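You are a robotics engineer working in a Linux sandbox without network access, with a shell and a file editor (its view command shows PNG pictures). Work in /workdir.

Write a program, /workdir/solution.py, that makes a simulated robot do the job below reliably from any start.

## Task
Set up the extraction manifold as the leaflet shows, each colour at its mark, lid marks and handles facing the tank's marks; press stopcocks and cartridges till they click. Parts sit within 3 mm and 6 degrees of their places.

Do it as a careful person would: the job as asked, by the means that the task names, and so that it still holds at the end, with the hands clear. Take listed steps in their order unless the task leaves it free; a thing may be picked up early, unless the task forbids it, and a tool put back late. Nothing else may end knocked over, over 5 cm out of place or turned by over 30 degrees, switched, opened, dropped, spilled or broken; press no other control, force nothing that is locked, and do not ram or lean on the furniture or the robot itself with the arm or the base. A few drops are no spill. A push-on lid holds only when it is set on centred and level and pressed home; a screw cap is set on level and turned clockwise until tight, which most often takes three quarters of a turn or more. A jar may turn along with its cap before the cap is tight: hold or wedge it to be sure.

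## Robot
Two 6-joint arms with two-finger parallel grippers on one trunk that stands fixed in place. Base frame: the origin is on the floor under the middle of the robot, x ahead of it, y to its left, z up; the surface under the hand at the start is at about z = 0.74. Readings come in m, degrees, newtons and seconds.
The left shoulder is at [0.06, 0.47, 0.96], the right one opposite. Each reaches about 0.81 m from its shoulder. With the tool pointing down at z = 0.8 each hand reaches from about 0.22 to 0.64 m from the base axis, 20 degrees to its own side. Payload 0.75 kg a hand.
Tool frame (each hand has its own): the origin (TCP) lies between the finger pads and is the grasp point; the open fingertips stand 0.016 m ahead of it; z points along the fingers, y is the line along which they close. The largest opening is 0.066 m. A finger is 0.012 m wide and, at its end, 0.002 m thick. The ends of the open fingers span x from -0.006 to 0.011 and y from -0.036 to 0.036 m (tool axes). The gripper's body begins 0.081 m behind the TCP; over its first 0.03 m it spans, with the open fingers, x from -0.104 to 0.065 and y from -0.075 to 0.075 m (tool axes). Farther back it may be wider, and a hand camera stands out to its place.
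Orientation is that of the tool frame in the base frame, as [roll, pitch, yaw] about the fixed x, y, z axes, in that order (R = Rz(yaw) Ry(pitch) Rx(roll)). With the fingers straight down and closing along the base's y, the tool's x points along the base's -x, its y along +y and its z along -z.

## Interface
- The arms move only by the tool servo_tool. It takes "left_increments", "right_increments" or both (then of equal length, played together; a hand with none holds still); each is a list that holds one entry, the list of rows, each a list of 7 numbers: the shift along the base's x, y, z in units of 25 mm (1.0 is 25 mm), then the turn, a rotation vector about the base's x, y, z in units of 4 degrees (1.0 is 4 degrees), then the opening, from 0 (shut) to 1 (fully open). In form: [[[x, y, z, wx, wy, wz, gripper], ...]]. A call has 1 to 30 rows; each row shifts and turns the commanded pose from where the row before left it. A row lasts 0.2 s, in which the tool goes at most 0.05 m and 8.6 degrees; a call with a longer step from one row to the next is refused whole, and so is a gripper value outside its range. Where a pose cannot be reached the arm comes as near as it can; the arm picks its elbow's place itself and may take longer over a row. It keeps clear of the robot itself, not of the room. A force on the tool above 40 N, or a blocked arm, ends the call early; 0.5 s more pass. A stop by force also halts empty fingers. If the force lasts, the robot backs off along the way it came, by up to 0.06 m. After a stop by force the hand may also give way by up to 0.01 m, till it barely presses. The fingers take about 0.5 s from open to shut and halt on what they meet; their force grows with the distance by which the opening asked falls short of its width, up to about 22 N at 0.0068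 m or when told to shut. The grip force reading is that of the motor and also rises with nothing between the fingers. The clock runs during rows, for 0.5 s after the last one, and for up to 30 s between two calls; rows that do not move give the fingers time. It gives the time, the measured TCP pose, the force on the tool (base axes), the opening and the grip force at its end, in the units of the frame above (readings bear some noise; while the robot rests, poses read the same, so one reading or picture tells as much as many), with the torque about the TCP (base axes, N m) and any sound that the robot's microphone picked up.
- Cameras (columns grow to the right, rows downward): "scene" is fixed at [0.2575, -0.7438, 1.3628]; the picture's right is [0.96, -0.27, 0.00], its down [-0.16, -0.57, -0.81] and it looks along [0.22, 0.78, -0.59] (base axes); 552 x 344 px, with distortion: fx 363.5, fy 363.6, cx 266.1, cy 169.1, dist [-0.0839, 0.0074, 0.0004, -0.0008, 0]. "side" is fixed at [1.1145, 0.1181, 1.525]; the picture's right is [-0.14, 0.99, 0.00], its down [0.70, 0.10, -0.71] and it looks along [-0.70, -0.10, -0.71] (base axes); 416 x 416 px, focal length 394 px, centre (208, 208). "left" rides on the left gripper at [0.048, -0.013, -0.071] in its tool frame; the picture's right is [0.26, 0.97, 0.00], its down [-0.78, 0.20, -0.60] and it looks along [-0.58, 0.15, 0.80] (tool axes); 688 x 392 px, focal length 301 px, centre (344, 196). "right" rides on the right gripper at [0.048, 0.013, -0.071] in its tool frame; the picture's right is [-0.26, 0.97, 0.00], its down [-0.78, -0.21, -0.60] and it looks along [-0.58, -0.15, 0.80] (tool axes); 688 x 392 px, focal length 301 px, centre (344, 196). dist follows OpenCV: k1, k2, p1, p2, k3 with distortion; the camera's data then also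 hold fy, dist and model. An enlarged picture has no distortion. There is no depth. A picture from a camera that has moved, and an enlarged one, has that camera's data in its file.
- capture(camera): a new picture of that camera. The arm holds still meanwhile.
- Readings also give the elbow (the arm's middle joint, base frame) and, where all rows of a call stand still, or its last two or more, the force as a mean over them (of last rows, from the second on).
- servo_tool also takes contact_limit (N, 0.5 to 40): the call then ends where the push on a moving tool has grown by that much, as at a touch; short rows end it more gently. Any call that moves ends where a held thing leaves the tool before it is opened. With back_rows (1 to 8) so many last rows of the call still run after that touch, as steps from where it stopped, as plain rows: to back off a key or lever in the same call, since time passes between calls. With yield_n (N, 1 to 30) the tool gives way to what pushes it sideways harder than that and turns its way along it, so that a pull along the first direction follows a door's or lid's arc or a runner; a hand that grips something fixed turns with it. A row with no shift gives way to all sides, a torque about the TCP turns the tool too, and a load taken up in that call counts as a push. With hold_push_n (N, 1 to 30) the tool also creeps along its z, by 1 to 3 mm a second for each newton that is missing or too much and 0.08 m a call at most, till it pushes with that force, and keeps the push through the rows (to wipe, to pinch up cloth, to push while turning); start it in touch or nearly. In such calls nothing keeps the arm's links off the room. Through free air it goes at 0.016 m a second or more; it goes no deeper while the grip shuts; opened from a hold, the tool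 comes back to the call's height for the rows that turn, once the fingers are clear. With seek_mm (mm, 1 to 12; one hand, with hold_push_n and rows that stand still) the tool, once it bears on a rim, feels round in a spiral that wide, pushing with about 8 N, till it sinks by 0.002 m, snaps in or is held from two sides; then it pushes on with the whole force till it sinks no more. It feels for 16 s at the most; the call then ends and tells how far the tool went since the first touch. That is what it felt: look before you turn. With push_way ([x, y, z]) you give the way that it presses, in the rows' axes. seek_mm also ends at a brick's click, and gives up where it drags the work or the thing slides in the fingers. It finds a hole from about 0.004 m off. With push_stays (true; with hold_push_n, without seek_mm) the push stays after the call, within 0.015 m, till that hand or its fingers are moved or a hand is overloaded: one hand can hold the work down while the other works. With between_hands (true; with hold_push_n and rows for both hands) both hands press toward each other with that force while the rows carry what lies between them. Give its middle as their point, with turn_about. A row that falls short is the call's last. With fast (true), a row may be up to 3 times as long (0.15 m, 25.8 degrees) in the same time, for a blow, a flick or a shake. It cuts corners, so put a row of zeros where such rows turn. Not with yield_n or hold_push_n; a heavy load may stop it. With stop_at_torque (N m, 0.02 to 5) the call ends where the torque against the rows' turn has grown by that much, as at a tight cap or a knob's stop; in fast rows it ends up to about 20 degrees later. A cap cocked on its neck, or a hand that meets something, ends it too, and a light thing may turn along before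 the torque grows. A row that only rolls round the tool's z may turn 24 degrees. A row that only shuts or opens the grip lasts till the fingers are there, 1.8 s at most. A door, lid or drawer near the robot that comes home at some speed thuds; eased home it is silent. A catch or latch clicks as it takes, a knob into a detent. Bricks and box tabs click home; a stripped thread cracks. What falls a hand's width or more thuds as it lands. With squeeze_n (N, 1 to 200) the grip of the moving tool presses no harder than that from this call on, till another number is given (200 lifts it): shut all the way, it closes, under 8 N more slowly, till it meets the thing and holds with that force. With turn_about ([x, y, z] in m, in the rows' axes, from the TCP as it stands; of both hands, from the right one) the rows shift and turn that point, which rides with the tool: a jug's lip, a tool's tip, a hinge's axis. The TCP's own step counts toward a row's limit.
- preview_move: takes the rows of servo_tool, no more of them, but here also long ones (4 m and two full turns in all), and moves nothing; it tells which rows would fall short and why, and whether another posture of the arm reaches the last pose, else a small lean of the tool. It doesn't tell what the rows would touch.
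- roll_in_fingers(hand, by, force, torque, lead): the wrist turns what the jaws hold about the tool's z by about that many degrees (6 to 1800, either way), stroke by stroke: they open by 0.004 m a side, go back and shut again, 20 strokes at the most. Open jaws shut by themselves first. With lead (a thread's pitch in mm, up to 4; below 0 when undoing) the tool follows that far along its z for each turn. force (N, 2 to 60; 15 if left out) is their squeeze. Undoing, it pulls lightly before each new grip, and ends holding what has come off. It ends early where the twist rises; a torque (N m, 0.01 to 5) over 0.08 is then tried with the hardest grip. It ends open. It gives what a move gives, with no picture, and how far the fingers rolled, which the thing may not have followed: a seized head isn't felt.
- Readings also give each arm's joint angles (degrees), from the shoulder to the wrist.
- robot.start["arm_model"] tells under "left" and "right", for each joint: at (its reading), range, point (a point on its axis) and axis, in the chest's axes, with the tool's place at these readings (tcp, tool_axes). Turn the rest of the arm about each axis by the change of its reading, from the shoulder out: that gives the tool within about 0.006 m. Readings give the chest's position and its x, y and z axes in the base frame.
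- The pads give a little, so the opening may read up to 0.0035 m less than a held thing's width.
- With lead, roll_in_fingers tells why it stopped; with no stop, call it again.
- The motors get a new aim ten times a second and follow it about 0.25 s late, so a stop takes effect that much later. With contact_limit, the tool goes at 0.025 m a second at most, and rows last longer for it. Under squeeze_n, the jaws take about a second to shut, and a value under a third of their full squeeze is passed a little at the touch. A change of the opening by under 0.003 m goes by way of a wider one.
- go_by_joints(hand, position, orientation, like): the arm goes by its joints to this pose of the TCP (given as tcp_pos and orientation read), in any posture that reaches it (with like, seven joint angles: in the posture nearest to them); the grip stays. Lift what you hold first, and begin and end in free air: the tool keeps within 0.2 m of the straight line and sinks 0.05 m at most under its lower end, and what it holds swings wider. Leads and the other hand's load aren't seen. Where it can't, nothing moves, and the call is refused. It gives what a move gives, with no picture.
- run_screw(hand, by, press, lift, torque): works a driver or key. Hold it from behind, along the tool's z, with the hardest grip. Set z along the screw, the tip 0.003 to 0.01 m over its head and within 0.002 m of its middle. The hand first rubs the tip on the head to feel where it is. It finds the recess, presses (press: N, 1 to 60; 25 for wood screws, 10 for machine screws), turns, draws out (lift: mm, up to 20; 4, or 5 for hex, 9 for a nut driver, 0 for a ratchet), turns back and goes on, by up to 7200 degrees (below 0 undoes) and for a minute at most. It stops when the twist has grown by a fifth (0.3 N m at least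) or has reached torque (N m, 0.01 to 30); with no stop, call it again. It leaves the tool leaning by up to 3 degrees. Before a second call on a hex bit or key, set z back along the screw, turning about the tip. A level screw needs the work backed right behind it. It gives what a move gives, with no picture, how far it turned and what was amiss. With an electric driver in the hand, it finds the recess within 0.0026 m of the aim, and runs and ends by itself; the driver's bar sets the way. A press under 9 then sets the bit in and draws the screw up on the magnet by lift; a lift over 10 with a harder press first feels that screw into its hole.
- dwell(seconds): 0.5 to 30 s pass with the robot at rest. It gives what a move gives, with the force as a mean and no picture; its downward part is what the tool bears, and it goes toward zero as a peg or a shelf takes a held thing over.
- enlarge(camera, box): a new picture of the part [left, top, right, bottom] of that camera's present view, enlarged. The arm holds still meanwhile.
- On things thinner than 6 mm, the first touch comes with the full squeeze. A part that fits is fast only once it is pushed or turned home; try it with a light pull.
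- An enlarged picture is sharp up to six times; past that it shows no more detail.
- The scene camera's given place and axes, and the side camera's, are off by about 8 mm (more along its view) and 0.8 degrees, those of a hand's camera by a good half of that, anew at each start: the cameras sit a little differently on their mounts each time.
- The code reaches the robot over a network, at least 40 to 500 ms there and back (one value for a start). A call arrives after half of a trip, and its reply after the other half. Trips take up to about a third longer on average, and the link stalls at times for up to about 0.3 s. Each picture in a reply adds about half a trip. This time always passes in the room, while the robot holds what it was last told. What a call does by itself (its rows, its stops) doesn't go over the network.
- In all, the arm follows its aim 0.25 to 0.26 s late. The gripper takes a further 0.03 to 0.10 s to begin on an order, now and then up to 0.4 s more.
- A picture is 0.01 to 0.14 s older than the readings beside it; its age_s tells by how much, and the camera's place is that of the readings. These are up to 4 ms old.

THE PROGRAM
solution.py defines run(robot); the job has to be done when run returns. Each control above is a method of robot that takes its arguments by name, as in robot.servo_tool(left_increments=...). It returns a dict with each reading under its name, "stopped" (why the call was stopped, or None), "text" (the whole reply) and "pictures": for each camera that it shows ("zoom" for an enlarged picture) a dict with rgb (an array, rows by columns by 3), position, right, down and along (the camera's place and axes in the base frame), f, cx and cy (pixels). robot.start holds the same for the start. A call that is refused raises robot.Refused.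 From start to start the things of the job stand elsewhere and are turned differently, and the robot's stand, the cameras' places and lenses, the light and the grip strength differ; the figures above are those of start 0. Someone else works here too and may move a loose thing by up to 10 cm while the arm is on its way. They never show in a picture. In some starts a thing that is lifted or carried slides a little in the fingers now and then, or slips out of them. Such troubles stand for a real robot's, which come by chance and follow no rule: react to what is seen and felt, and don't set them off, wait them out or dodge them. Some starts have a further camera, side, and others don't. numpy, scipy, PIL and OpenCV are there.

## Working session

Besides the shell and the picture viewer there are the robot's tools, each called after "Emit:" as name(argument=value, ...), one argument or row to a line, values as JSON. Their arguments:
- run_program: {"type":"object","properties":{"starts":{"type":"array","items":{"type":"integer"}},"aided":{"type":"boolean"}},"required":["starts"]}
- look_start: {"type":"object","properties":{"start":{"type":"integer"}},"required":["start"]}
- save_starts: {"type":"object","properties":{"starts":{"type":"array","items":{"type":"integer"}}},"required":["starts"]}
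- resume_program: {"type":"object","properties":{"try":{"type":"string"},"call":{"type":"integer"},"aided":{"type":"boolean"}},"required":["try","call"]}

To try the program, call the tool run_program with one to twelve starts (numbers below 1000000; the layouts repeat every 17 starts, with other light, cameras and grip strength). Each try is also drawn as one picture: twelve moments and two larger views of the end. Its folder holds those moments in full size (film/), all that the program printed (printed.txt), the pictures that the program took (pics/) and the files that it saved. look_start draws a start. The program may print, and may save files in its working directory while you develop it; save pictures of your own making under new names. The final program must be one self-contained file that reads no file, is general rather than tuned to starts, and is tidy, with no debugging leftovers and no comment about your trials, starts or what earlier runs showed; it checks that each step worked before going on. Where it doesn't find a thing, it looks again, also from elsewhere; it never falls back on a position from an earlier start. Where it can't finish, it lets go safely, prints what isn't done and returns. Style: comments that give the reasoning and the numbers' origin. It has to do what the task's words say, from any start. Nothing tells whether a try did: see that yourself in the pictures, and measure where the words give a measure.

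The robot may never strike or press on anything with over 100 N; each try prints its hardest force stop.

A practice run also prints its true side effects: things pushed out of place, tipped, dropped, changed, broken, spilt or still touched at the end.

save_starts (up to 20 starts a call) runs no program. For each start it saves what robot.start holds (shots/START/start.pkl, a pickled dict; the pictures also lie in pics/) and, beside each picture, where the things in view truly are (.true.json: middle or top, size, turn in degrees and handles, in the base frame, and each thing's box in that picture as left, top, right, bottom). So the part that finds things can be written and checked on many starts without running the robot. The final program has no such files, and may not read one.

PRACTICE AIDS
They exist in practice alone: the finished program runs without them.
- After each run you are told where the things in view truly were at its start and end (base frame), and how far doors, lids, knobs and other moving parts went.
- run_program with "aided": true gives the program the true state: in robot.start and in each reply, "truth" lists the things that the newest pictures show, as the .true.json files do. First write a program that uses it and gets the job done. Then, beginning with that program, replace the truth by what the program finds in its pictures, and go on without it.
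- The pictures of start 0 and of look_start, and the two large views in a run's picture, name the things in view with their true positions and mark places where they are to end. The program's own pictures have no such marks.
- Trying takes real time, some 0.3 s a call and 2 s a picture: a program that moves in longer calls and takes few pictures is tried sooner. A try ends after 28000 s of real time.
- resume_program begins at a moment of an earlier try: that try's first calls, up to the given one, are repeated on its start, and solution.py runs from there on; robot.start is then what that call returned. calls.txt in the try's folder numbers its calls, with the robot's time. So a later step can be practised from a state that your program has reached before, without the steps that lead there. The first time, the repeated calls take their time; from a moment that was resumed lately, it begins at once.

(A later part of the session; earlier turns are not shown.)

View /tmp/a.png

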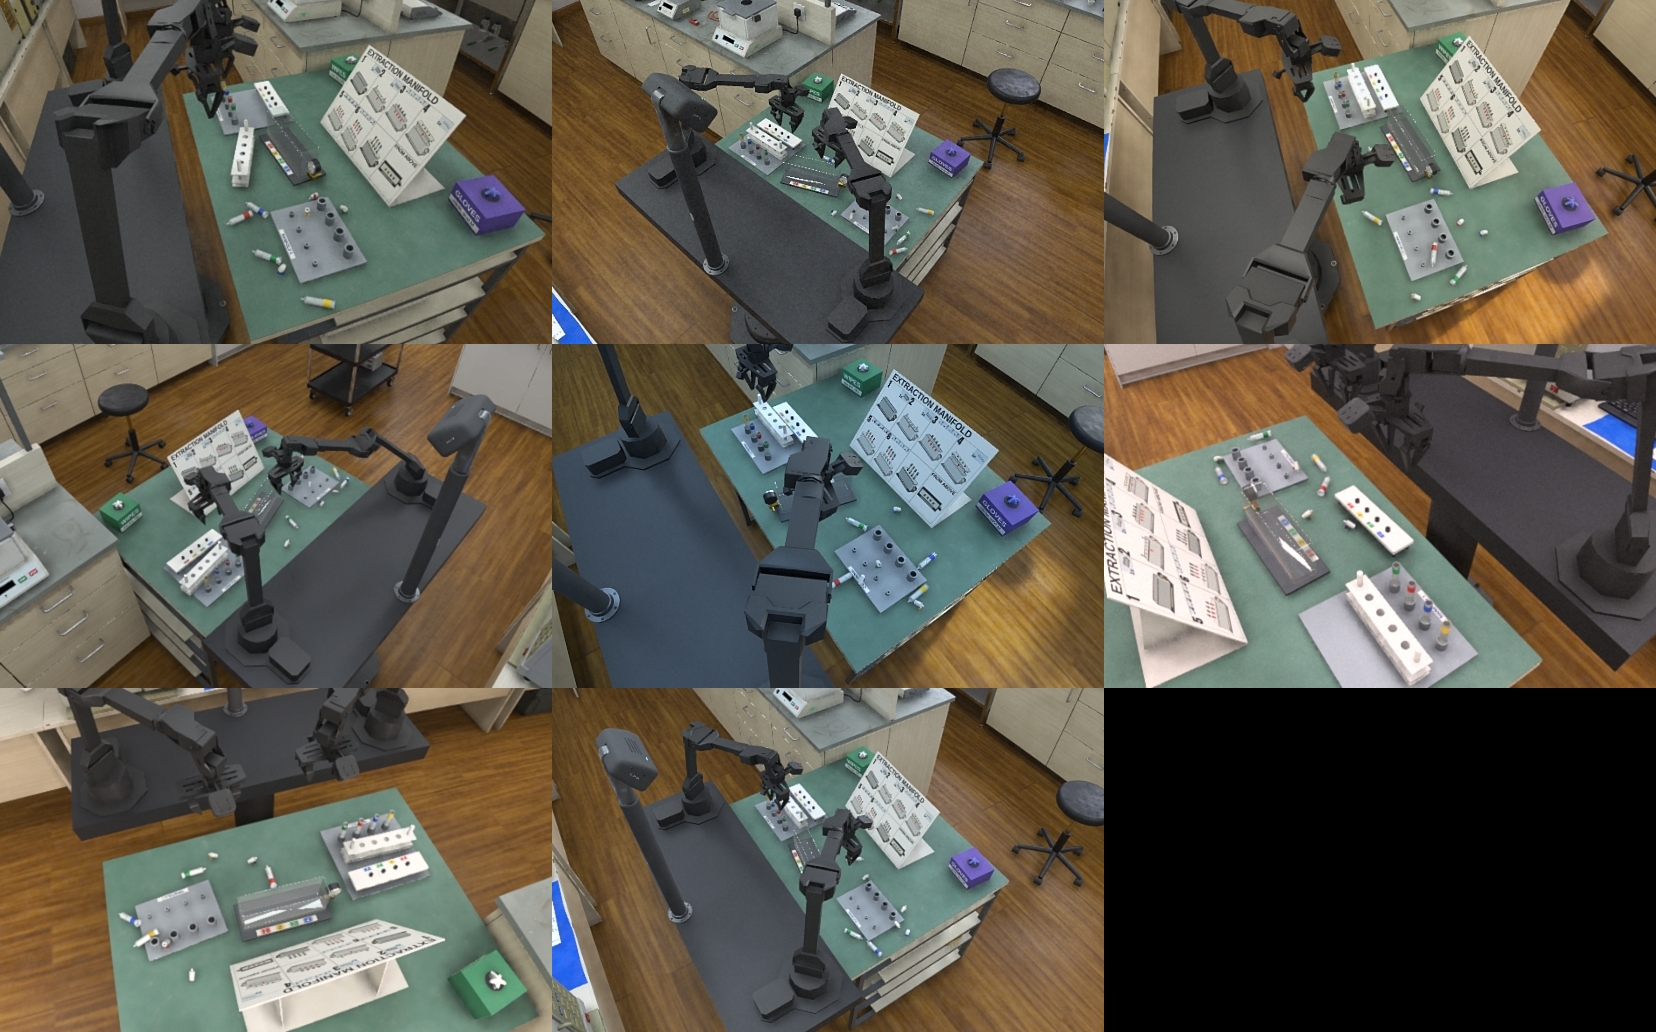

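```bash
cd /workdir; cat > solution.py <<'E'
import numpy as np
from scipy.spatial.transform import Rotation as Rot
def run(robot):
    r=robot.enlarge(camera='scene',box=[320,50,490,230]); print(r['text']); print({k:(v if k!='rgb' else v.shape) for k,v in r['pictures']['zoom'].items()})
    for b in ([345,70,425,150],[390,90,485,175],[320,105,400,200],[360,140,450,225]):
        robot.enlarge(camera='scene',box=b)
    r=robot.capture(camera='left'); print(r['text'], r.keys())
    r=robot.servo_tool(left_increments=[[[0,0,1,0,0,0,1]]*3]); print(r['text'], r.keys(), r['pictures'].keys())
    r=robot.preview_move(left_increments=[[[8,0,1,0,0,0,1]]*3]); print(r['text'], r.keys())
    r=robot.dwell(seconds=0.5); print(r['text'], r.keys())
    print([a for a in dir(robot) if not a.startswith('_')])
E
```

```text
(no output)
```

Emit:
run_program(
  starts=[0],
)

```text
start 0: the program ran to its end; ended at 5 s after 9 calls; force stops 0; side effects: none; picture: runs/002_start0/film.png
truly, at the start (base frame, m): glass manifold tank middle [0.476, 0.067, 0.795], turned 8.0 degrees; white tube rack middle [0.509, 0.307, 0.793], turned -89.0 degrees; manifold lid middle [0.607, 0.3, 0.768], turned -90.0 degrees; red collection tube middle [0.45, 0.274, 0.789], turned -90.0 degrees; yellow collection tube middle [0.45, 0.378, 0.789], turned -90.0 degrees; green collection tube middle [0.45, 0.222, 0.789], turned -90.0 degrees; blue collection tube middle [0.45, 0.326, 0.789], turned -90.0 degrees; red stopcock middle [0.699, -0.186, 0.75], turned 176.0 degrees; red extraction cartridge middle [0.529, -0.051, 0.749], turned -178.0 degrees; yellow stopcock middle [0.381, -0.149, 0.75], turned -25.0 degrees; yellow extraction cartridge middle [0.485, -0.075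, 0.749], turned -47.0 degrees; green stopcock middle [0.692, -0.292, 0.75], turned 136.0 degrees; green extraction cartridge middle [0.684, -0.257, 0.749], turned -88.0 degrees; blue stopcock middle [0.43, -0.364, 0.75], turned 57.0 degrees; blue extraction cartridge middle [0.62, -0.134, 0.749], turned -179.0 degrees; manifold tube board middle [0.525, 0.3, 0.756], turned -90.0 degrees
truly, at the end (base frame, m): glass manifold tank middle [0.476, 0.067, 0.795], turned 8.0 degrees; white tube rack middle [0.509, 0.307, 0.793], turned -89.0 degrees; manifold lid middle [0.607, 0.3, 0.768], turned -90.0 degrees; red collection tube middle [0.45, 0.274, 0.789], turned -90.0 degrees; yellow collection tube middle [0.45, 0.378, 0.789], turned -90.0 degrees; green collection tube middle [0.45, 0.222, 0.789], turned -90.0 degrees; blue collection tube middle [0.45, 0.326, 0.789], turned -90.0 degrees; red stopcock middle [0.699, -0.186, 0.75], turned 176.0 degrees; red extraction cartridge middle [0.529, -0.051, 0.749], turned -178.0 degrees; yellow stopcock middle [0.381, -0.149, 0.75], turned -25.0 degrees; yellow extraction cartridge middle [0.485, -0.075, 0.749], turned -47.0 degrees; green stopcock middle [0.692, -0.292, 0.75], turned 136.0 degrees; green extraction cartridge middle [0.684, -0.257, 0.749], turned -88.0 degrees; blue stopcock middle [0.43, -0.364, 0.75], turned 57.0 degrees; blue extraction cartridge middle [0.62, -0.134, 0.749], turned -179.0 degrees; manifold tube board middle [0.525, 0.3, 0.756], turned -90.0 degrees
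.9, 13.4, 0.0, 75.3, 0.0, 93.8, 41.6]
left_elbow: [0.1552, 0.385, 1.2379]
right_tcp_pos: [0.3345, -0.1119, 1.0204]
right_orientation: [-179.1, -0.6, -179.8]
right_wrist_force: [1.4, 2.8, 1.0]
right_wrist_torque: [-0.07, 0.02, -0.01]
right_gripper_width: 0.0661
right_grasp_force: 0.1
right_joint angles: [52.5, 19.3, 0.0, 71.4, 0.0, 90.5, 52.3]
right_elbow: [0.1539, -0.347, 1.2242]
left joints allow a turn about the tool's z of: [210.0, -130.0]
chest position: [-0.0001, -0.0002, 0.96]
chest axes: [[1.0, 0.0, 0.0], [0.0, 1.0, 0.0], [0.0, 0.0, 1.0]] dict_keys(['stopped', 'text', 'time', 'left_tcp_pos', 'left_orientation', 'left_wrist_force', 'left_wrist_torque', 'left_gripper_width', 'left_grasp_force', 'left_joint angles', 'left_elbow', 'right_tcp_pos', 'right_orientation', 'right_wrist_force', 'right_wrist_torque', 'right_gripper_width', 'right_grasp_force', 'right_joint angles', 'right_elbow', "left joints allow a turn about the tool's z of", 'chest position', 'chest axes', 'pictures']) dict_keys([])
left hand would fall short: row 1, 2, 3 (row 1: the arm is stretched; short by 0.079 m and 0.0 degrees; no clear posture reaches the last pose from here) dict_keys(['stopped', 'text', 'left hand would fall short', 'pictures'])
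time: 5.3
left_tcp_pos: [0.3719, 0.1908, 1.0463]
left_orientation: [178.3, -1.8, 179.8]
left_wrist_force: [-0.7, -0.2, -2.8]
left_mean force: [-0.38, 0.47, -3.18]
left_wrist_torque: [-0.04, -0.04, 0.03]
left_gripper_width: 0.0661
left_grasp_force: 0.1
left_joint angles: [41.9, 13.4, 0.0, 75.1, 0.0, 94.0, 41.6]
left_elbow: [0.1552, 0.385, 1.2379]
right_tcp_pos: [0.3345, -0.112, 1.0204]
right_orientation: [-179.1, -0.6, -179.8]
right_wrist_force: [2.4, 2.7, 0.3]
right_mean force: [1.39, 1.63, 0.62]
right_wrist_torque: [-0.06, -0.03, -0.01]
right_gripper_width: 0.0661
right_grasp_force: 0.1
right_joint angles: [52.5, 19.3, 0.0, 71.4, 0.0, 90.5, 52.3]
right_elbow: [0.1539, -0.347, 1.2242]
chest position: [-0.0001, -0.0002, 0.96]
chest axes: [[1.0, 0.0, 0.0], [0.0, 1.0, 0.0], [0.0, 0.0, 1.0]] dict_keys(['stopped', 'text', 'time', 'left_tcp_pos', 'left_orientation', 'left_wrist_force', 'left_mean force', 'left_wrist_torque', 'left_gripper_width', 'left_grasp_force', 'left_joint angles', 'left_elbow', 'right_tcp_pos', 'right_orientation', 'right_wrist_force', 'right_mean force', 'right_wrist_torque', 'right_gripper_width', 'right_grasp_force', 'right_joint angles', 'right_elbow', 'chest position', 'chest axes', 'pictures'])
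['Refused', 'start']
```

```bash
cd /workdir; ls -R runs/002_start0; head -c 1500 runs/002_start0/printed.txt; cat runs/002_start0/calls.txt; python3 -c "
from PIL import Image
import glob
for f in sorted(glob.glob('runs/002_start0/pics/*.png')): print(f,Image.open(f).size)"
```

```text
runs/002_start0:
calls.txt
film
film.png
pics
printed.txt
solution.py

runs/002_start0/film:
00_0s.png
01_0s.png
02_0s.png
03_5s.png
04_5s.png
05_5s.png
06_5s.png
07_5s.png
08_5s.png
09_5s.png
10_5s.png
11_5s.png

runs/002_start0/pics:
000_left.json
000_left.png
000_right.json
000_right.png
000_scene.json
000_scene.png
000_side.json
000_side.png
001_zoom.json
001_zoom.png
002_zoom.json
002_zoom.png
003_zoom.json
003_zoom.png
004_zoom.json
004_zoom.png
005_zoom.json
005_zoom.png
006_left.json
006_left.png
1.85 times; it has an f, cx and cy of its own
{'position': array([ 0.2575, -0.7438,  1.3628]), 'right': array([ 0.9632, -0.2689,  0.    ]), 'down': array([-0.1587, -0.5686, -0.8072]), 'along': array([ 0.217 ,  0.7775, -0.5903]), 'f': 671.3, 'cx': 9.5, 'cy': 229.9, 'age_s': 0.08, 'rgb': (347, 552, 3)}
taken dict_keys(['stopped', 'text', 'taken', 'pictures'])
time: 3.8
left_tcp_pos: [0.3717, 0.1908, 1.0448]
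left_orientation: [178.3, -1.9, 179.8]
left_wrist_force: [0.2, 0.6, -2.6]
left_wrist_torque: [0.01, -0.05, 0.01]
left_gripper_width: 0.0661
left_grasp_force: 0.1
left_joint angles: [41.9, 13.4, 0.0, 75.3, 0.0, 93.8, 41.6]
left_elbow: [0.1552, 0.385, 1.2379]
right_tcp_pos: [0.3345, -0.1119, 1.0204]
right_orientation: [-179.1, -0.6, -179.8]
right_wrist_force: [1.4, 2.8, 1.0]
right_wrist_torque: [-0.07, 0.02, -0.01]
right_gripper_width: 0.0661
right_grasp_force: 0.1
right_joint angles: [52.5, 19.3, 0.0, 71.4, 0.0, 90.5, 52.3]
right_elbow: [0.1539, -0.347, 1.2242]
left joints allow a turn about the tool's z of: [210.0, -130.0]
chest position: [-0.0001, -0.0002, 0.96]
chest axes: [[1.0, 0.0, 0.0], [0.0, 1.0, 0.0], [0.0, 0.0, 1.0]] dict_keys(['stopped', 'text', 'time', 'left_tcp_pos', 'left_orientation', 'left_wrist_force', 'left_wrist_torque', 'left_gripper_width', 'left_grasp_force', 'left_joint angles', 'left_elbow', 'right_tcp_pos', 'right_orientation', 'right_wrist_force', 'right_wrist_torque', 'right_gripper_width', 'right_grasp_force', 'right_joint angles', 'right_elbow', "1 0.2 s enlarge
2 0.6 s enlarge
3 1.0 s enlarge
4 1.4 s enlarge
5 1.8 s enlarge
6 2.3 s capture
7 3.8 s servo_tool
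8 4.0 s preview_move
9 5.3 s dwell
runs/002_start0/pics/000_left.png (688, 392)
runs/002_start0/pics/000_right.png (688, 392)
runs/002_start0/pics/000_scene.png (552, 344)
runs/002_start0/pics/000_side.png (416, 416)
runs/002_start0/pics/001_zoom.png (552, 347)
runs/002_start0/pics/002_zoom.png (552, 347)
runs/002_start0/pics/003_zoom.png (552, 347)
runs/002_start0/pics/004_zoom.png (552, 347)
runs/002_start0/pics/005_zoom.png (552, 347)
runs/002_start0/pics/006_left.png (688, 392)
```

View /workdir/runs/002_start0/film.png

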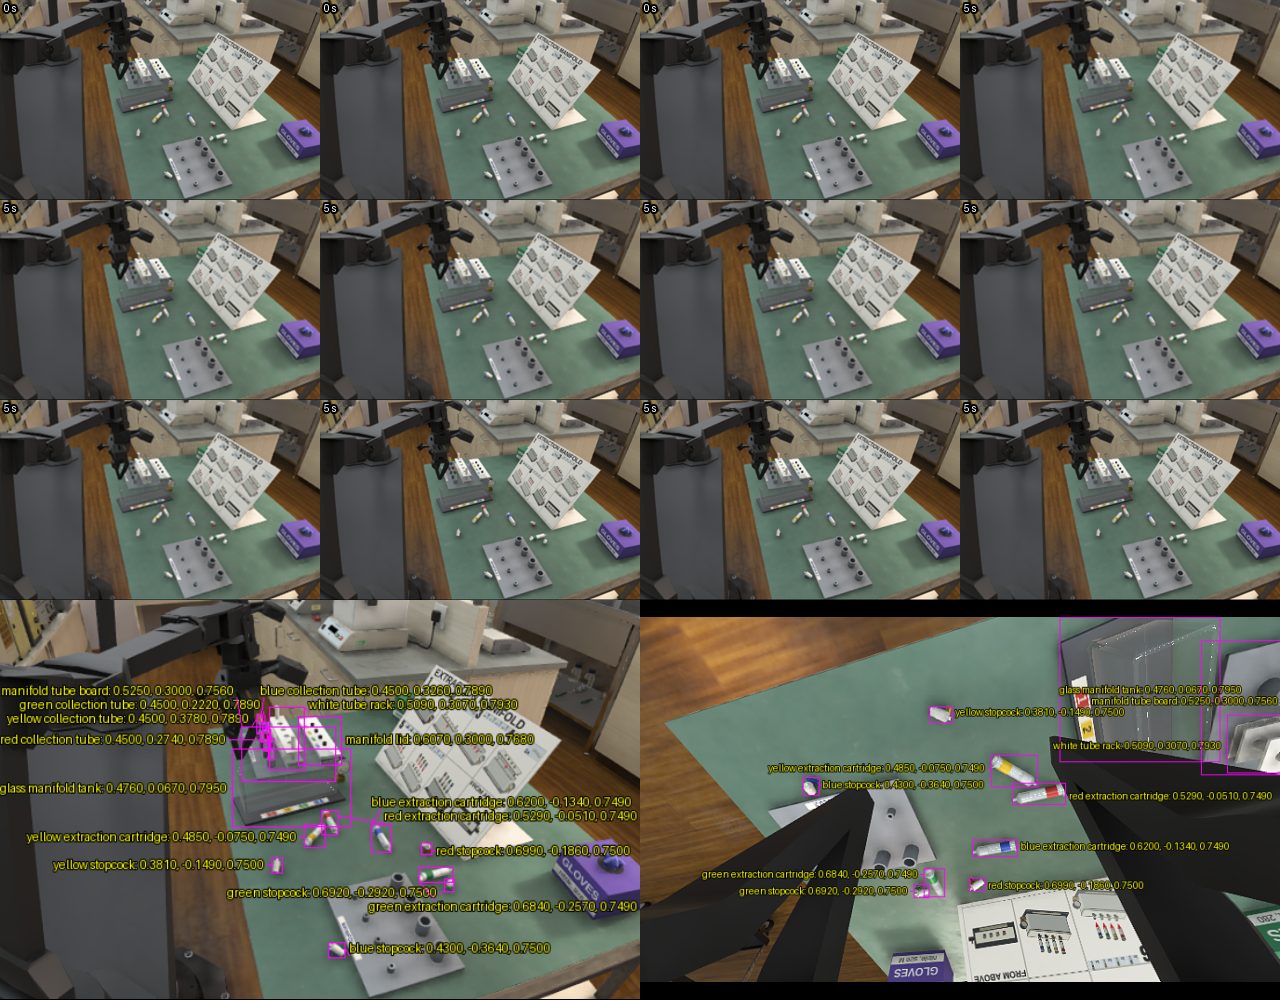

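```bash
cd /workdir; cat > mont.py <<'E'
import sys
from PIL import Image, ImageDraw
# usage: mont.py cols scale files...
cols=int(sys.argv[1]); sc=float(sys.argv[2]); fs=sys.argv[3:]
ims=[Image.open(f).convert('RGB') for f in fs]
ims=[i.resize((int(i.width*sc),int(i.height*sc)),Image.LANCZOS) for i in ims]
w=max(i.width for i in ims);h=max(i.height for i in ims)
W=Image.new('RGB',(w*cols,h*((len(ims)+cols-1)//cols)))
for k,i in enumerate(ims):
    ImageDraw.Draw(i).text((2,2),fs[k].split('/')[-1][:-4],fill=(255,0,255))
    W.paste(i,((k%cols)*w,(k//cols)*h))
W.save('/tmp/a.png')
E
python3 mont.py 2 1.4 runs/002_start0/pics/00[2345]_zoom.png
```

```text
(no output)
```

View /tmp/a.png

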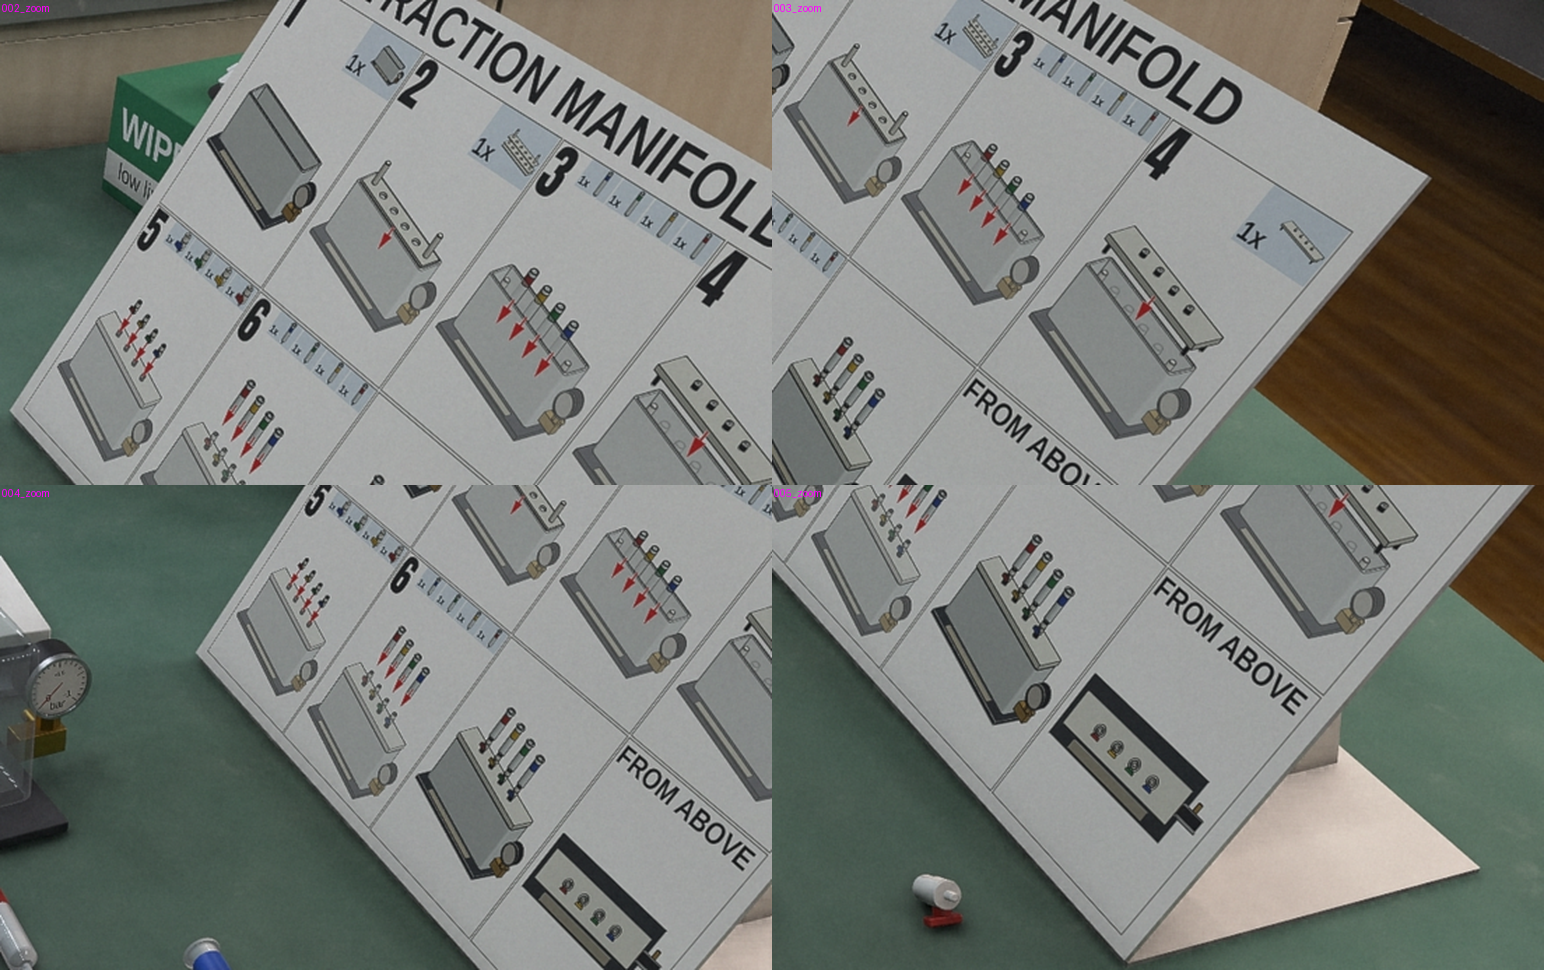

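```bash
cd /workdir; cat > solution.py <<'E'
import numpy as np
def proj(p,X):
    d=np.array(X)-p['position']; z=d@p['along']
    return np.array([p['cx']+p['f']*(d@p['right'])/z,p['cy']+p['f']*(d@p['down'])/z]),z
def run(robot):
    T={t['name']:t for t in robot.start['truth']}
    print(robot.start['truth'][:3])
    def z(cam,name,rad,off=(0,0,0)):
        p=robot.start['pictures'][cam]
        u,d=proj(p,np.array(T[name]['centre'] if isinstance(name,str) else name)+off); r=rad*p['f']/d
        r=robot.enlarge(camera=cam,box=[float(v) for v in (u[0]-r,u[1]-r*.55,u[0]+r,u[1]+r*.55)]); print(cam,name,r['text'][:40], r.keys())
        return r
    for c in 'yellow red blue'.split(): r=z('right',c+' stopcock',.04)
    print(r['truth'])
    z('right','yellow extraction cartridge',.06)
    z('right','blue extraction cartridge',.06)
    z('scene','yellow stopcock',.04)
    z('scene','glass manifold tank',.18)
    z('scene',(.53,-.33,.75),.16)
    z('left','red collection tube',.07)
    z('left','manifold lid',.14)
    z('side','white tube rack',.14)
    z('side','glass manifold tank',.14)
E
```

```text
(no output)
```

Emit:
run_program(
  starts=[0],
  aided=true,
)

```text
start 0: the program ran to its end; ended at 5 s after 12 calls; force stops 0; side effects: none; picture: runs/003_start0/film.png
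truly, at the start (base frame, m): glass manifold tank middle [0.476, 0.067, 0.795], turned 8.0 degrees; white tube rack middle [0.509, 0.307, 0.793], turned -89.0 degrees; manifold lid middle [0.607, 0.3, 0.768], turned -90.0 degrees; red collection tube middle [0.45, 0.274, 0.789], turned -90.0 degrees; yellow collection tube middle [0.45, 0.378, 0.789], turned -90.0 degrees; green collection tube middle [0.45, 0.222, 0.789], turned -90.0 degrees; blue collection tube middle [0.45, 0.326, 0.789], turned -90.0 degrees; red stopcock middle [0.699, -0.186, 0.75], turned 176.0 degrees; red extraction cartridge middle [0.529, -0.051, 0.749], turned -178.0 degrees; yellow stopcock middle [0.381, -0.149, 0.75], turned -25.0 degrees; yellow extraction cartridge middle [0.485, -0.075, 0.749], turned -47.0 degrees; green stopcock middle [0.692, -0.292, 0.75], turned 136.0 degrees; green extraction cartridge middle [0.684, -0.257, 0.749], turned -88.0 degrees; blue stopcock middle [0.43, -0.364, 0.75], turned 57.0 degrees; blue extraction cartridge middle [0.62, -0.134, 0.749], turned -179.0 degrees; manifold tube board middle [0.525, 0.3, 0.756], turned -90.0 degrees
truly, at the end (base frame, m): glass manifold tank middle [0.476, 0.067, 0.795], turned 8.0 degrees; white tube rack middle [0.509, 0.307, 0.793], turned -89.0 degrees; manifold lid middle [0.607, 0.3, 0.768], turned -90.0 degrees; red collection tube middle [0.45, 0.274, 0.789], turned -90.0 degrees; yellow collection tube middle [0.45, 0.378, 0.789], turned -90.0 degrees; green collection tube middle [0.45, 0.222, 0.789], turned -90.0 degrees; blue collection tube middle [0.45, 0.326, 0.789], turned -90.0 degrees; red stopcock middle [0.699, -0.186, 0.75], turned 176.0 degrees; red extraction cartridge middle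 [0.529, -0.051, 0.749], turned -178.0 degrees; yellow stopcock middle [0.381, -0.149, 0.75], turned -25.0 degrees; yellow extraction cartridge middle [0.485, -0.075, 0.749], turned -47.0 degrees; green stopcock middle [0.692, -0.292, 0.75], turned 136.0 degrees; green extraction cartridge middle [0.684, -0.257, 0.749], turned -88.0 degrees; blue stopcock middle [0.43, -0.364, 0.75], turned 57.0 degrees; blue extraction cartridge middle [0.62, -0.134, 0.749], turned -179.0 degrees; manifold tube board middle [0.525, 0.3, 0.756], turned -90.0 degrees
.016, 0.02, 0.029], 'yaw': -25.0, 'tilt': 124, 'foot_top_z': [0.733, 0.767]}, {'name': 'yellow extraction cartridge', 'centre': [0.485, -0.075, 0.749], 'size': [0.02, 0.02, 0.073], 'yaw': -47.0, 'tilt': 88, 'foot_top_z': [0.738, 0.76]}, {'name': 'green stopcock', 'centre': [0.692, -0.292, 0.75], 'size': [0.016, 0.02, 0.029], 'yaw': 136.0, 'tilt': 124, 'foot_top_z': [0.733, 0.767]}, {'name': 'green extraction cartridge', 'centre': [0.684, -0.257, 0.749], 'size': [0.02, 0.02, 0.073], 'yaw': -88.0, 'tilt': 88, 'foot_top_z': [0.738, 0.76]}, {'name': 'blue stopcock', 'centre': [0.43, -0.364, 0.75], 'size': [0.016, 0.02, 0.029], 'yaw': 57.0, 'tilt': 124, 'foot_top_z': [0.733, 0.767]}, {'name': 'blue extraction cartridge', 'centre': [0.62, -0.134, 0.749], 'size': [0.02, 0.02, 0.073], 'yaw': -179.0, 'tilt': 88, 'foot_top_z': [0.738, 0.76]}, {'name': 'manifold tube board', 'centre': [0.525, 0.3, 0.756], 'size': [0.26, 0.25, 0.032], 'yaw': -90.0, 'tilt': 0, 'foot_top_z': [0.74, 0.772]}]
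right yellow extraction cartridge 7.37 times; it has an f, cx and cy of it dict_keys(['stopped', 'text', '7.37 times; it has an f, cx and cy of its own', 'truth', 'pictures'])
right blue extraction cartridge 9.02 times; it has an f, cx and cy of it dict_keys(['stopped', 'text', '9.02 times; it has an f, cx and cy of its own', 'truth', 'pictures'])
scene yellow stopcock 14.18 times; it has an f, cx and cy of i dict_keys(['stopped', 'text', '14.18 times; it has an f, cx and cy of its own', 'truth', 'pictures'])
scene glass manifold tank 4.25 times; it has an f, cx and cy of it dict_keys(['stopped', 'text', '4.25 times; it has an f, cx and cy of its own', 'truth', 'pictures'])
scene (0.53, -0.33, 0.75) 3.42 times; it has an f, cx and cy of it dict_keys(['stopped', 'text', '3.42 times; it has an f, cx and cy of its own', 'truth', 'pictures'])
left red collection tube 4.90 times; it has an f, cx and cy of it dict_keys(['stopped', 'text', '4.90 times; it has an f, cx and cy of its own', 'truth', 'pictures'])
left manifold lid 3.34 times; it has an f, cx and cy of it dict_keys(['stopped', 'text', '3.34 times; it has an f, cx and cy of its own', 'truth', 'pictures'])
side white tube rack 3.48 times; it has an f, cx and cy of it dict_keys(['stopped', 'text', '3.48 times; it has an f, cx and cy of its own', 'truth', 'pictures'])
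side glass manifold tank 3.66 times; it has an f, cx and cy of it dict_keys(['stopped', 'text', '3.66 times; it has an f, cx and cy of its own', 'truth', 'pictures'])
```

```bash
cd /workdir; python3 mont.py 3 0.95 runs/003_start0/pics/0*_zoom.png
```

```text
(no output)
```

View /tmp/a.png

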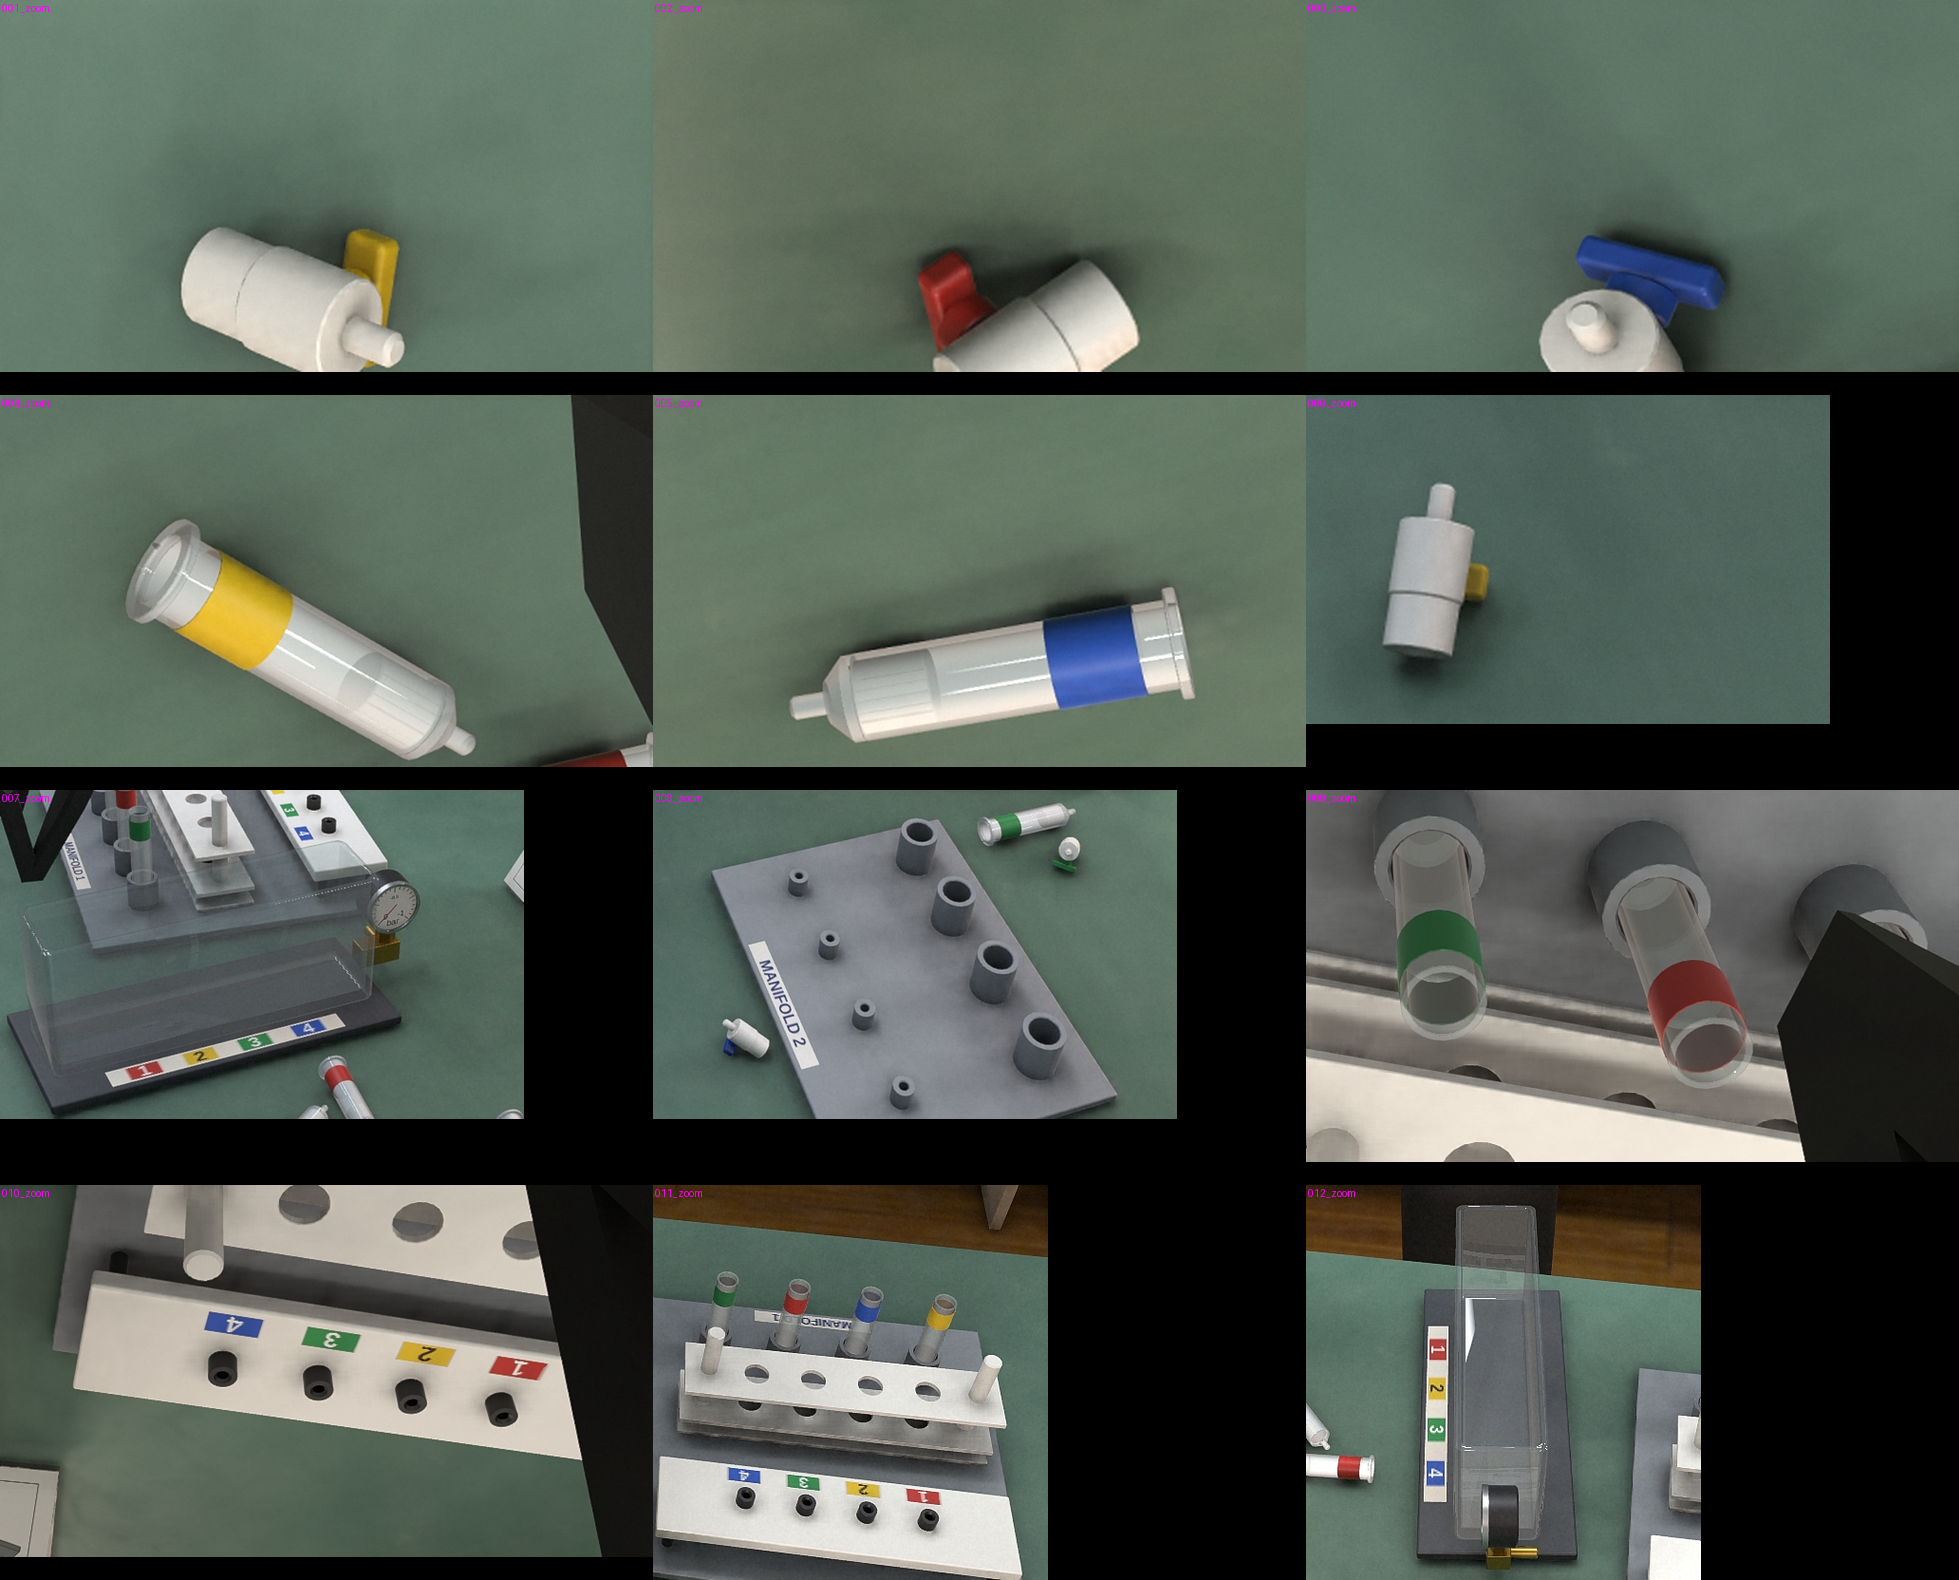

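```bash
mkdir -p /workdir/dev && cd /workdir && cat > dev/base0.py <<'E'
import numpy as np, pickle, time, os
from scipy.spatial.transform import Rotation as Rot
D=np.pi/180
def Rx(a): c,s=np.cos(a),np.sin(a); return np.array([[1,0,0],[0,c,-s],[0,s,c]])
def Ry(a): c,s=np.cos(a),np.sin(a); return np.array([[c,0,s],[0,1,0],[-s,0,c]])
def Rz(a): c,s=np.cos(a),np.sin(a); return np.array([[c,-s,0],[s,c,0],[0,0,1]])
def pose(R,p): T=np.eye(4);T[:3,:3]=R;T[:3,3]=p;return T
L1,L2,L3,BEND=.30594,.3,.19974,np.arctan2(.06,.3)
SH={'left':np.array([.06,.47,.96]),'right':np.array([.06,-.47,.96])}
def fk(h,q):
    A=Rz(q[0]); F=A@Ry(q[1]+q[2]); R=F@Rz(q[3])@Ry(q[4])@Rz(q[5])
    return pose(R,SH[h]+L1*(A@Ry(q[1]+BEND))[:,2]+L2*F[:,2]+L3*R[:,2])
def ik(h,T,near=None):
    w=T[:3,3]-L3*T[:3,2]-SH[h]; d=np.linalg.norm(w)
    if d>L1+L2: return None
    a=np.arctan2(w[1],w[0]); t=np.arccos(w[2]/d)
    u=t-np.arccos((L1*L1+d*d-L2*L2)/(2*L1*d)); f=t+np.arccos((L2*L2+d*d-L1*L1)/(2*L2*d))
    M=(Rz(a)@Ry(f)).T@T[:3,:3]; S=[]
    for s in (1,-1):
        S.append(np.array([a,u-BEND,f-u+BEND,np.arctan2(s*M[1,2],s*M[0,2]),s*np.arccos(np.clip(M[2,2],-1,1)),np.arctan2(s*M[2,1],-s*M[2,0])]))
    return S[0] if near is None else min(S,key=lambda q:abs(q-near).sum())
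def tool(az,tilt,roll=0):
    "tool leaning by tilt from straight down, pointing toward azimuth az; roll 0: camera underneath"
    return Rz(az*D)@Ry((180-tilt)*D)@Rz(roll*D)
def rd(r,h): return pose(Rot.from_euler('xyz',r[h+'_orientation'],degrees=True).as_matrix(),r[h+'_tcp_pos'])
def rq(r,h):
    q=np.array(r[h+'_joint angles'])[[0,1,3,4,5,6]]*D
    return q*([-1,1,1,-1,1,-1] if h=='left' else 1)
class B:
    def __init__(s,robot):
        s.r=robot; s.last=robot.start; s.cmd={h:rd(s.last,h) for h in SH}; s.g={h:1.0 for h in SH}; s.log=[]; s.n=0
    def note(s,kind,r,**k):
        s.n+=1
        e={a:b for a,b in r.items() if a!='pictures'}; e.update(k,kind=kind,n=s.n,cmd={h:s.cmd[h].copy() for h in SH},wall=time.time())
        if kind=='pic': e['state']={a:b for a,b in s.last.items() if a!='pictures'}
        s.log.append(e)
    def save(s): pickle.dump(s.log,open('log.pkl','wb'))
    def path(s,h,Ts,g=None,**kw):
        if g is not None: s.g[h]=g
        for i in range(0,len(Ts),30):
            rows=[]
            for T in Ts[i:i+30]:
                C=s.cmd[h]; rows.append([*((T[:3,3]-C[:3,3])/.025).tolist(),*(Rot.from_matrix(T[:3,:3]@C[:3,:3].T).as_rotvec()/D/4).tolist(),s.g[h]]); s.cmd[h]=T
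            r=s.r.servo_tool(**{h+'_increments':[rows]},**kw); s.last=r; s.note('move',r,hand=h,rows=len(rows))
            if r['stopped']: print('STOP',r['stopped']); break
        return r
    def line(s,h,T,step=.03,rstep=7,hold=0,**kw):
        C=s.cmd[h]; v=Rot.from_matrix(T[:3,:3]@C[:3,:3].T).as_rotvec(); d=T[:3,3]-C[:3,3]
        n=max(1,int(np.ceil(max(np.linalg.norm(d)/step,np.linalg.norm(v)/D/rstep))))
        return s.path(h,[pose(Rot.from_rotvec(v*k/n).as_matrix()@C[:3,:3],C[:3,3]+d*k/n) for k in range(1,n+1)]+[T]*hold,**kw)
    def shift(s,h,d,**kw):
        T=s.cmd[h].copy(); T[:3,3]+=d; return s.line(h,T,**kw)
    def jmove(s,h,q,hold=0,**kw):
        q0=ik(h,s.cmd[h],rq(s.last,h)); n=max(1,int(np.ceil(np.abs((q-q0)*[2,2,1.5,1,1,1]).sum()/D/8)))
        return s.path(h,[fk(h,q0+(q-q0)*k/n) for k in range(1,n+1)]+[fk(h,q)]*hold,**kw)
    def dwell(s,t=.5):
        r=s.r.dwell(seconds=t); s.last=r; s.note('dwell',r); return r
    def pic(s,c,box=None):
        r=s.r.capture(camera=c) if box is None else s.r.enlarge(camera=c,box=[float(v) for v in box])
        p=list(r['pictures'].values())[0]; s.note('pic',r,cam=c,box=box); return p
    def zoom(s,c,X,rad,p=None):
        p=p or s.r.start['pictures'][c]; u,z=proj(p,X); r=rad*p['f']/z; H,W=p['rgb'].shape[:2]
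        return s.pic(c,[max(0,u[0]-r),max(0,u[1]-r*H/W),min(W,u[0]+r),min(H,u[1]+r*H/W)])
def proj(p,X):
    d=np.array(X)-p['position']; z=d@p['along']
    return np.array([p['cx']+p['f']*(d@p['right'])/z,p['cy']+p['f']*(d@p['down'])/z]),z
E
cat > dev/e1.py <<'E'
def run(robot):
    print(os.getcwd(),os.cpu_count())
    b=B(robot); h='right'
    try:
        for k in range(3): b.shift(h,[0,0,0])
        q=ik(h,pose(tool(40,40),[.5,-.1,.95]))
        b.jmove(h,q); b.dwell(1); b.dwell(2); b.dwell(5)
        for j in range(6):
            for s in [1]*5+[-1]*10+[1]*5:
                q=q.copy(); q[j]+=s*.4*D*(1 if j<3 else 2); b.jmove(h,q)
            b.dwell(2)
    finally: b.save()
E
cat dev/base0.py dev/e1.py > solution.py
```

```text
(no output)
```

Emit:
run_program(
  starts=[0],
)

```text
start 0: the program ran to its end; ended at 156 s after 133 calls; force stops 0; side effects: none; picture: runs/004_start0/film.png
truly, at the start (base frame, m): glass manifold tank middle [0.476, 0.067, 0.795], turned 8.0 degrees; white tube rack middle [0.509, 0.307, 0.793], turned -89.0 degrees; manifold lid middle [0.607, 0.3, 0.768], turned -90.0 degrees; red collection tube middle [0.45, 0.274, 0.789], turned -90.0 degrees; yellow collection tube middle [0.45, 0.378, 0.789], turned -90.0 degrees; green collection tube middle [0.45, 0.222, 0.789], turned -90.0 degrees; blue collection tube middle [0.45, 0.326, 0.789], turned -90.0 degrees; red stopcock middle [0.699, -0.186, 0.75], turned 176.0 degrees; red extraction cartridge middle [0.529, -0.051, 0.749], turned -178.0 degrees; yellow stopcock middle [0.381, -0.149, 0.75], turned -25.0 degrees; yellow extraction cartridge middle [0.485, -0.075, 0.749], turned -47.0 degrees; green stopcock middle [0.692, -0.292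, 0.75], turned 136.0 degrees; green extraction cartridge middle [0.684, -0.257, 0.749], turned -88.0 degrees; blue stopcock middle [0.43, -0.364, 0.75], turned 57.0 degrees; blue extraction cartridge middle [0.62, -0.134, 0.749], turned -179.0 degrees; manifold tube board middle [0.525, 0.3, 0.756], turned -90.0 degrees
truly, at the end (base frame, m): glass manifold tank middle [0.476, 0.067, 0.795], turned 8.0 degrees; white tube rack middle [0.509, 0.307, 0.793], turned -89.0 degrees; manifold lid middle [0.607, 0.3, 0.768], turned -90.0 degrees; red collection tube middle [0.45, 0.274, 0.789], turned -90.0 degrees; yellow collection tube middle [0.45, 0.378, 0.789], turned -90.0 degrees; green collection tube middle [0.45, 0.222, 0.789], turned -90.0 degrees; blue collection tube middle [0.45, 0.326, 0.789], turned -90.0 degrees; red stopcock middle [0.699, -0.186, 0.75], turned 176.0 degrees; red extraction cartridge middle [0.529, -0.051, 0.749], turned -178.0 degrees; yellow stopcock middle [0.381, -0.149, 0.75], turned -25.0 degrees; yellow extraction cartridge middle [0.485, -0.075, 0.749], turned -47.0 degrees; green stopcock middle [0.692, -0.292, 0.75], turned 136.0 degrees; green extraction cartridge middle [0.684, -0.257, 0.749], turned -88.0 degrees; blue stopcock middle [0.43, -0.364, 0.75], turned 57.0 degrees; blue extraction cartridge middle [0.62, -0.134, 0.749], turned -179.0 degrees; manifold tube board middle [0.525, 0.3, 0.756], turned -90.0 degrees
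/workdir/runs/004_start0 2
```

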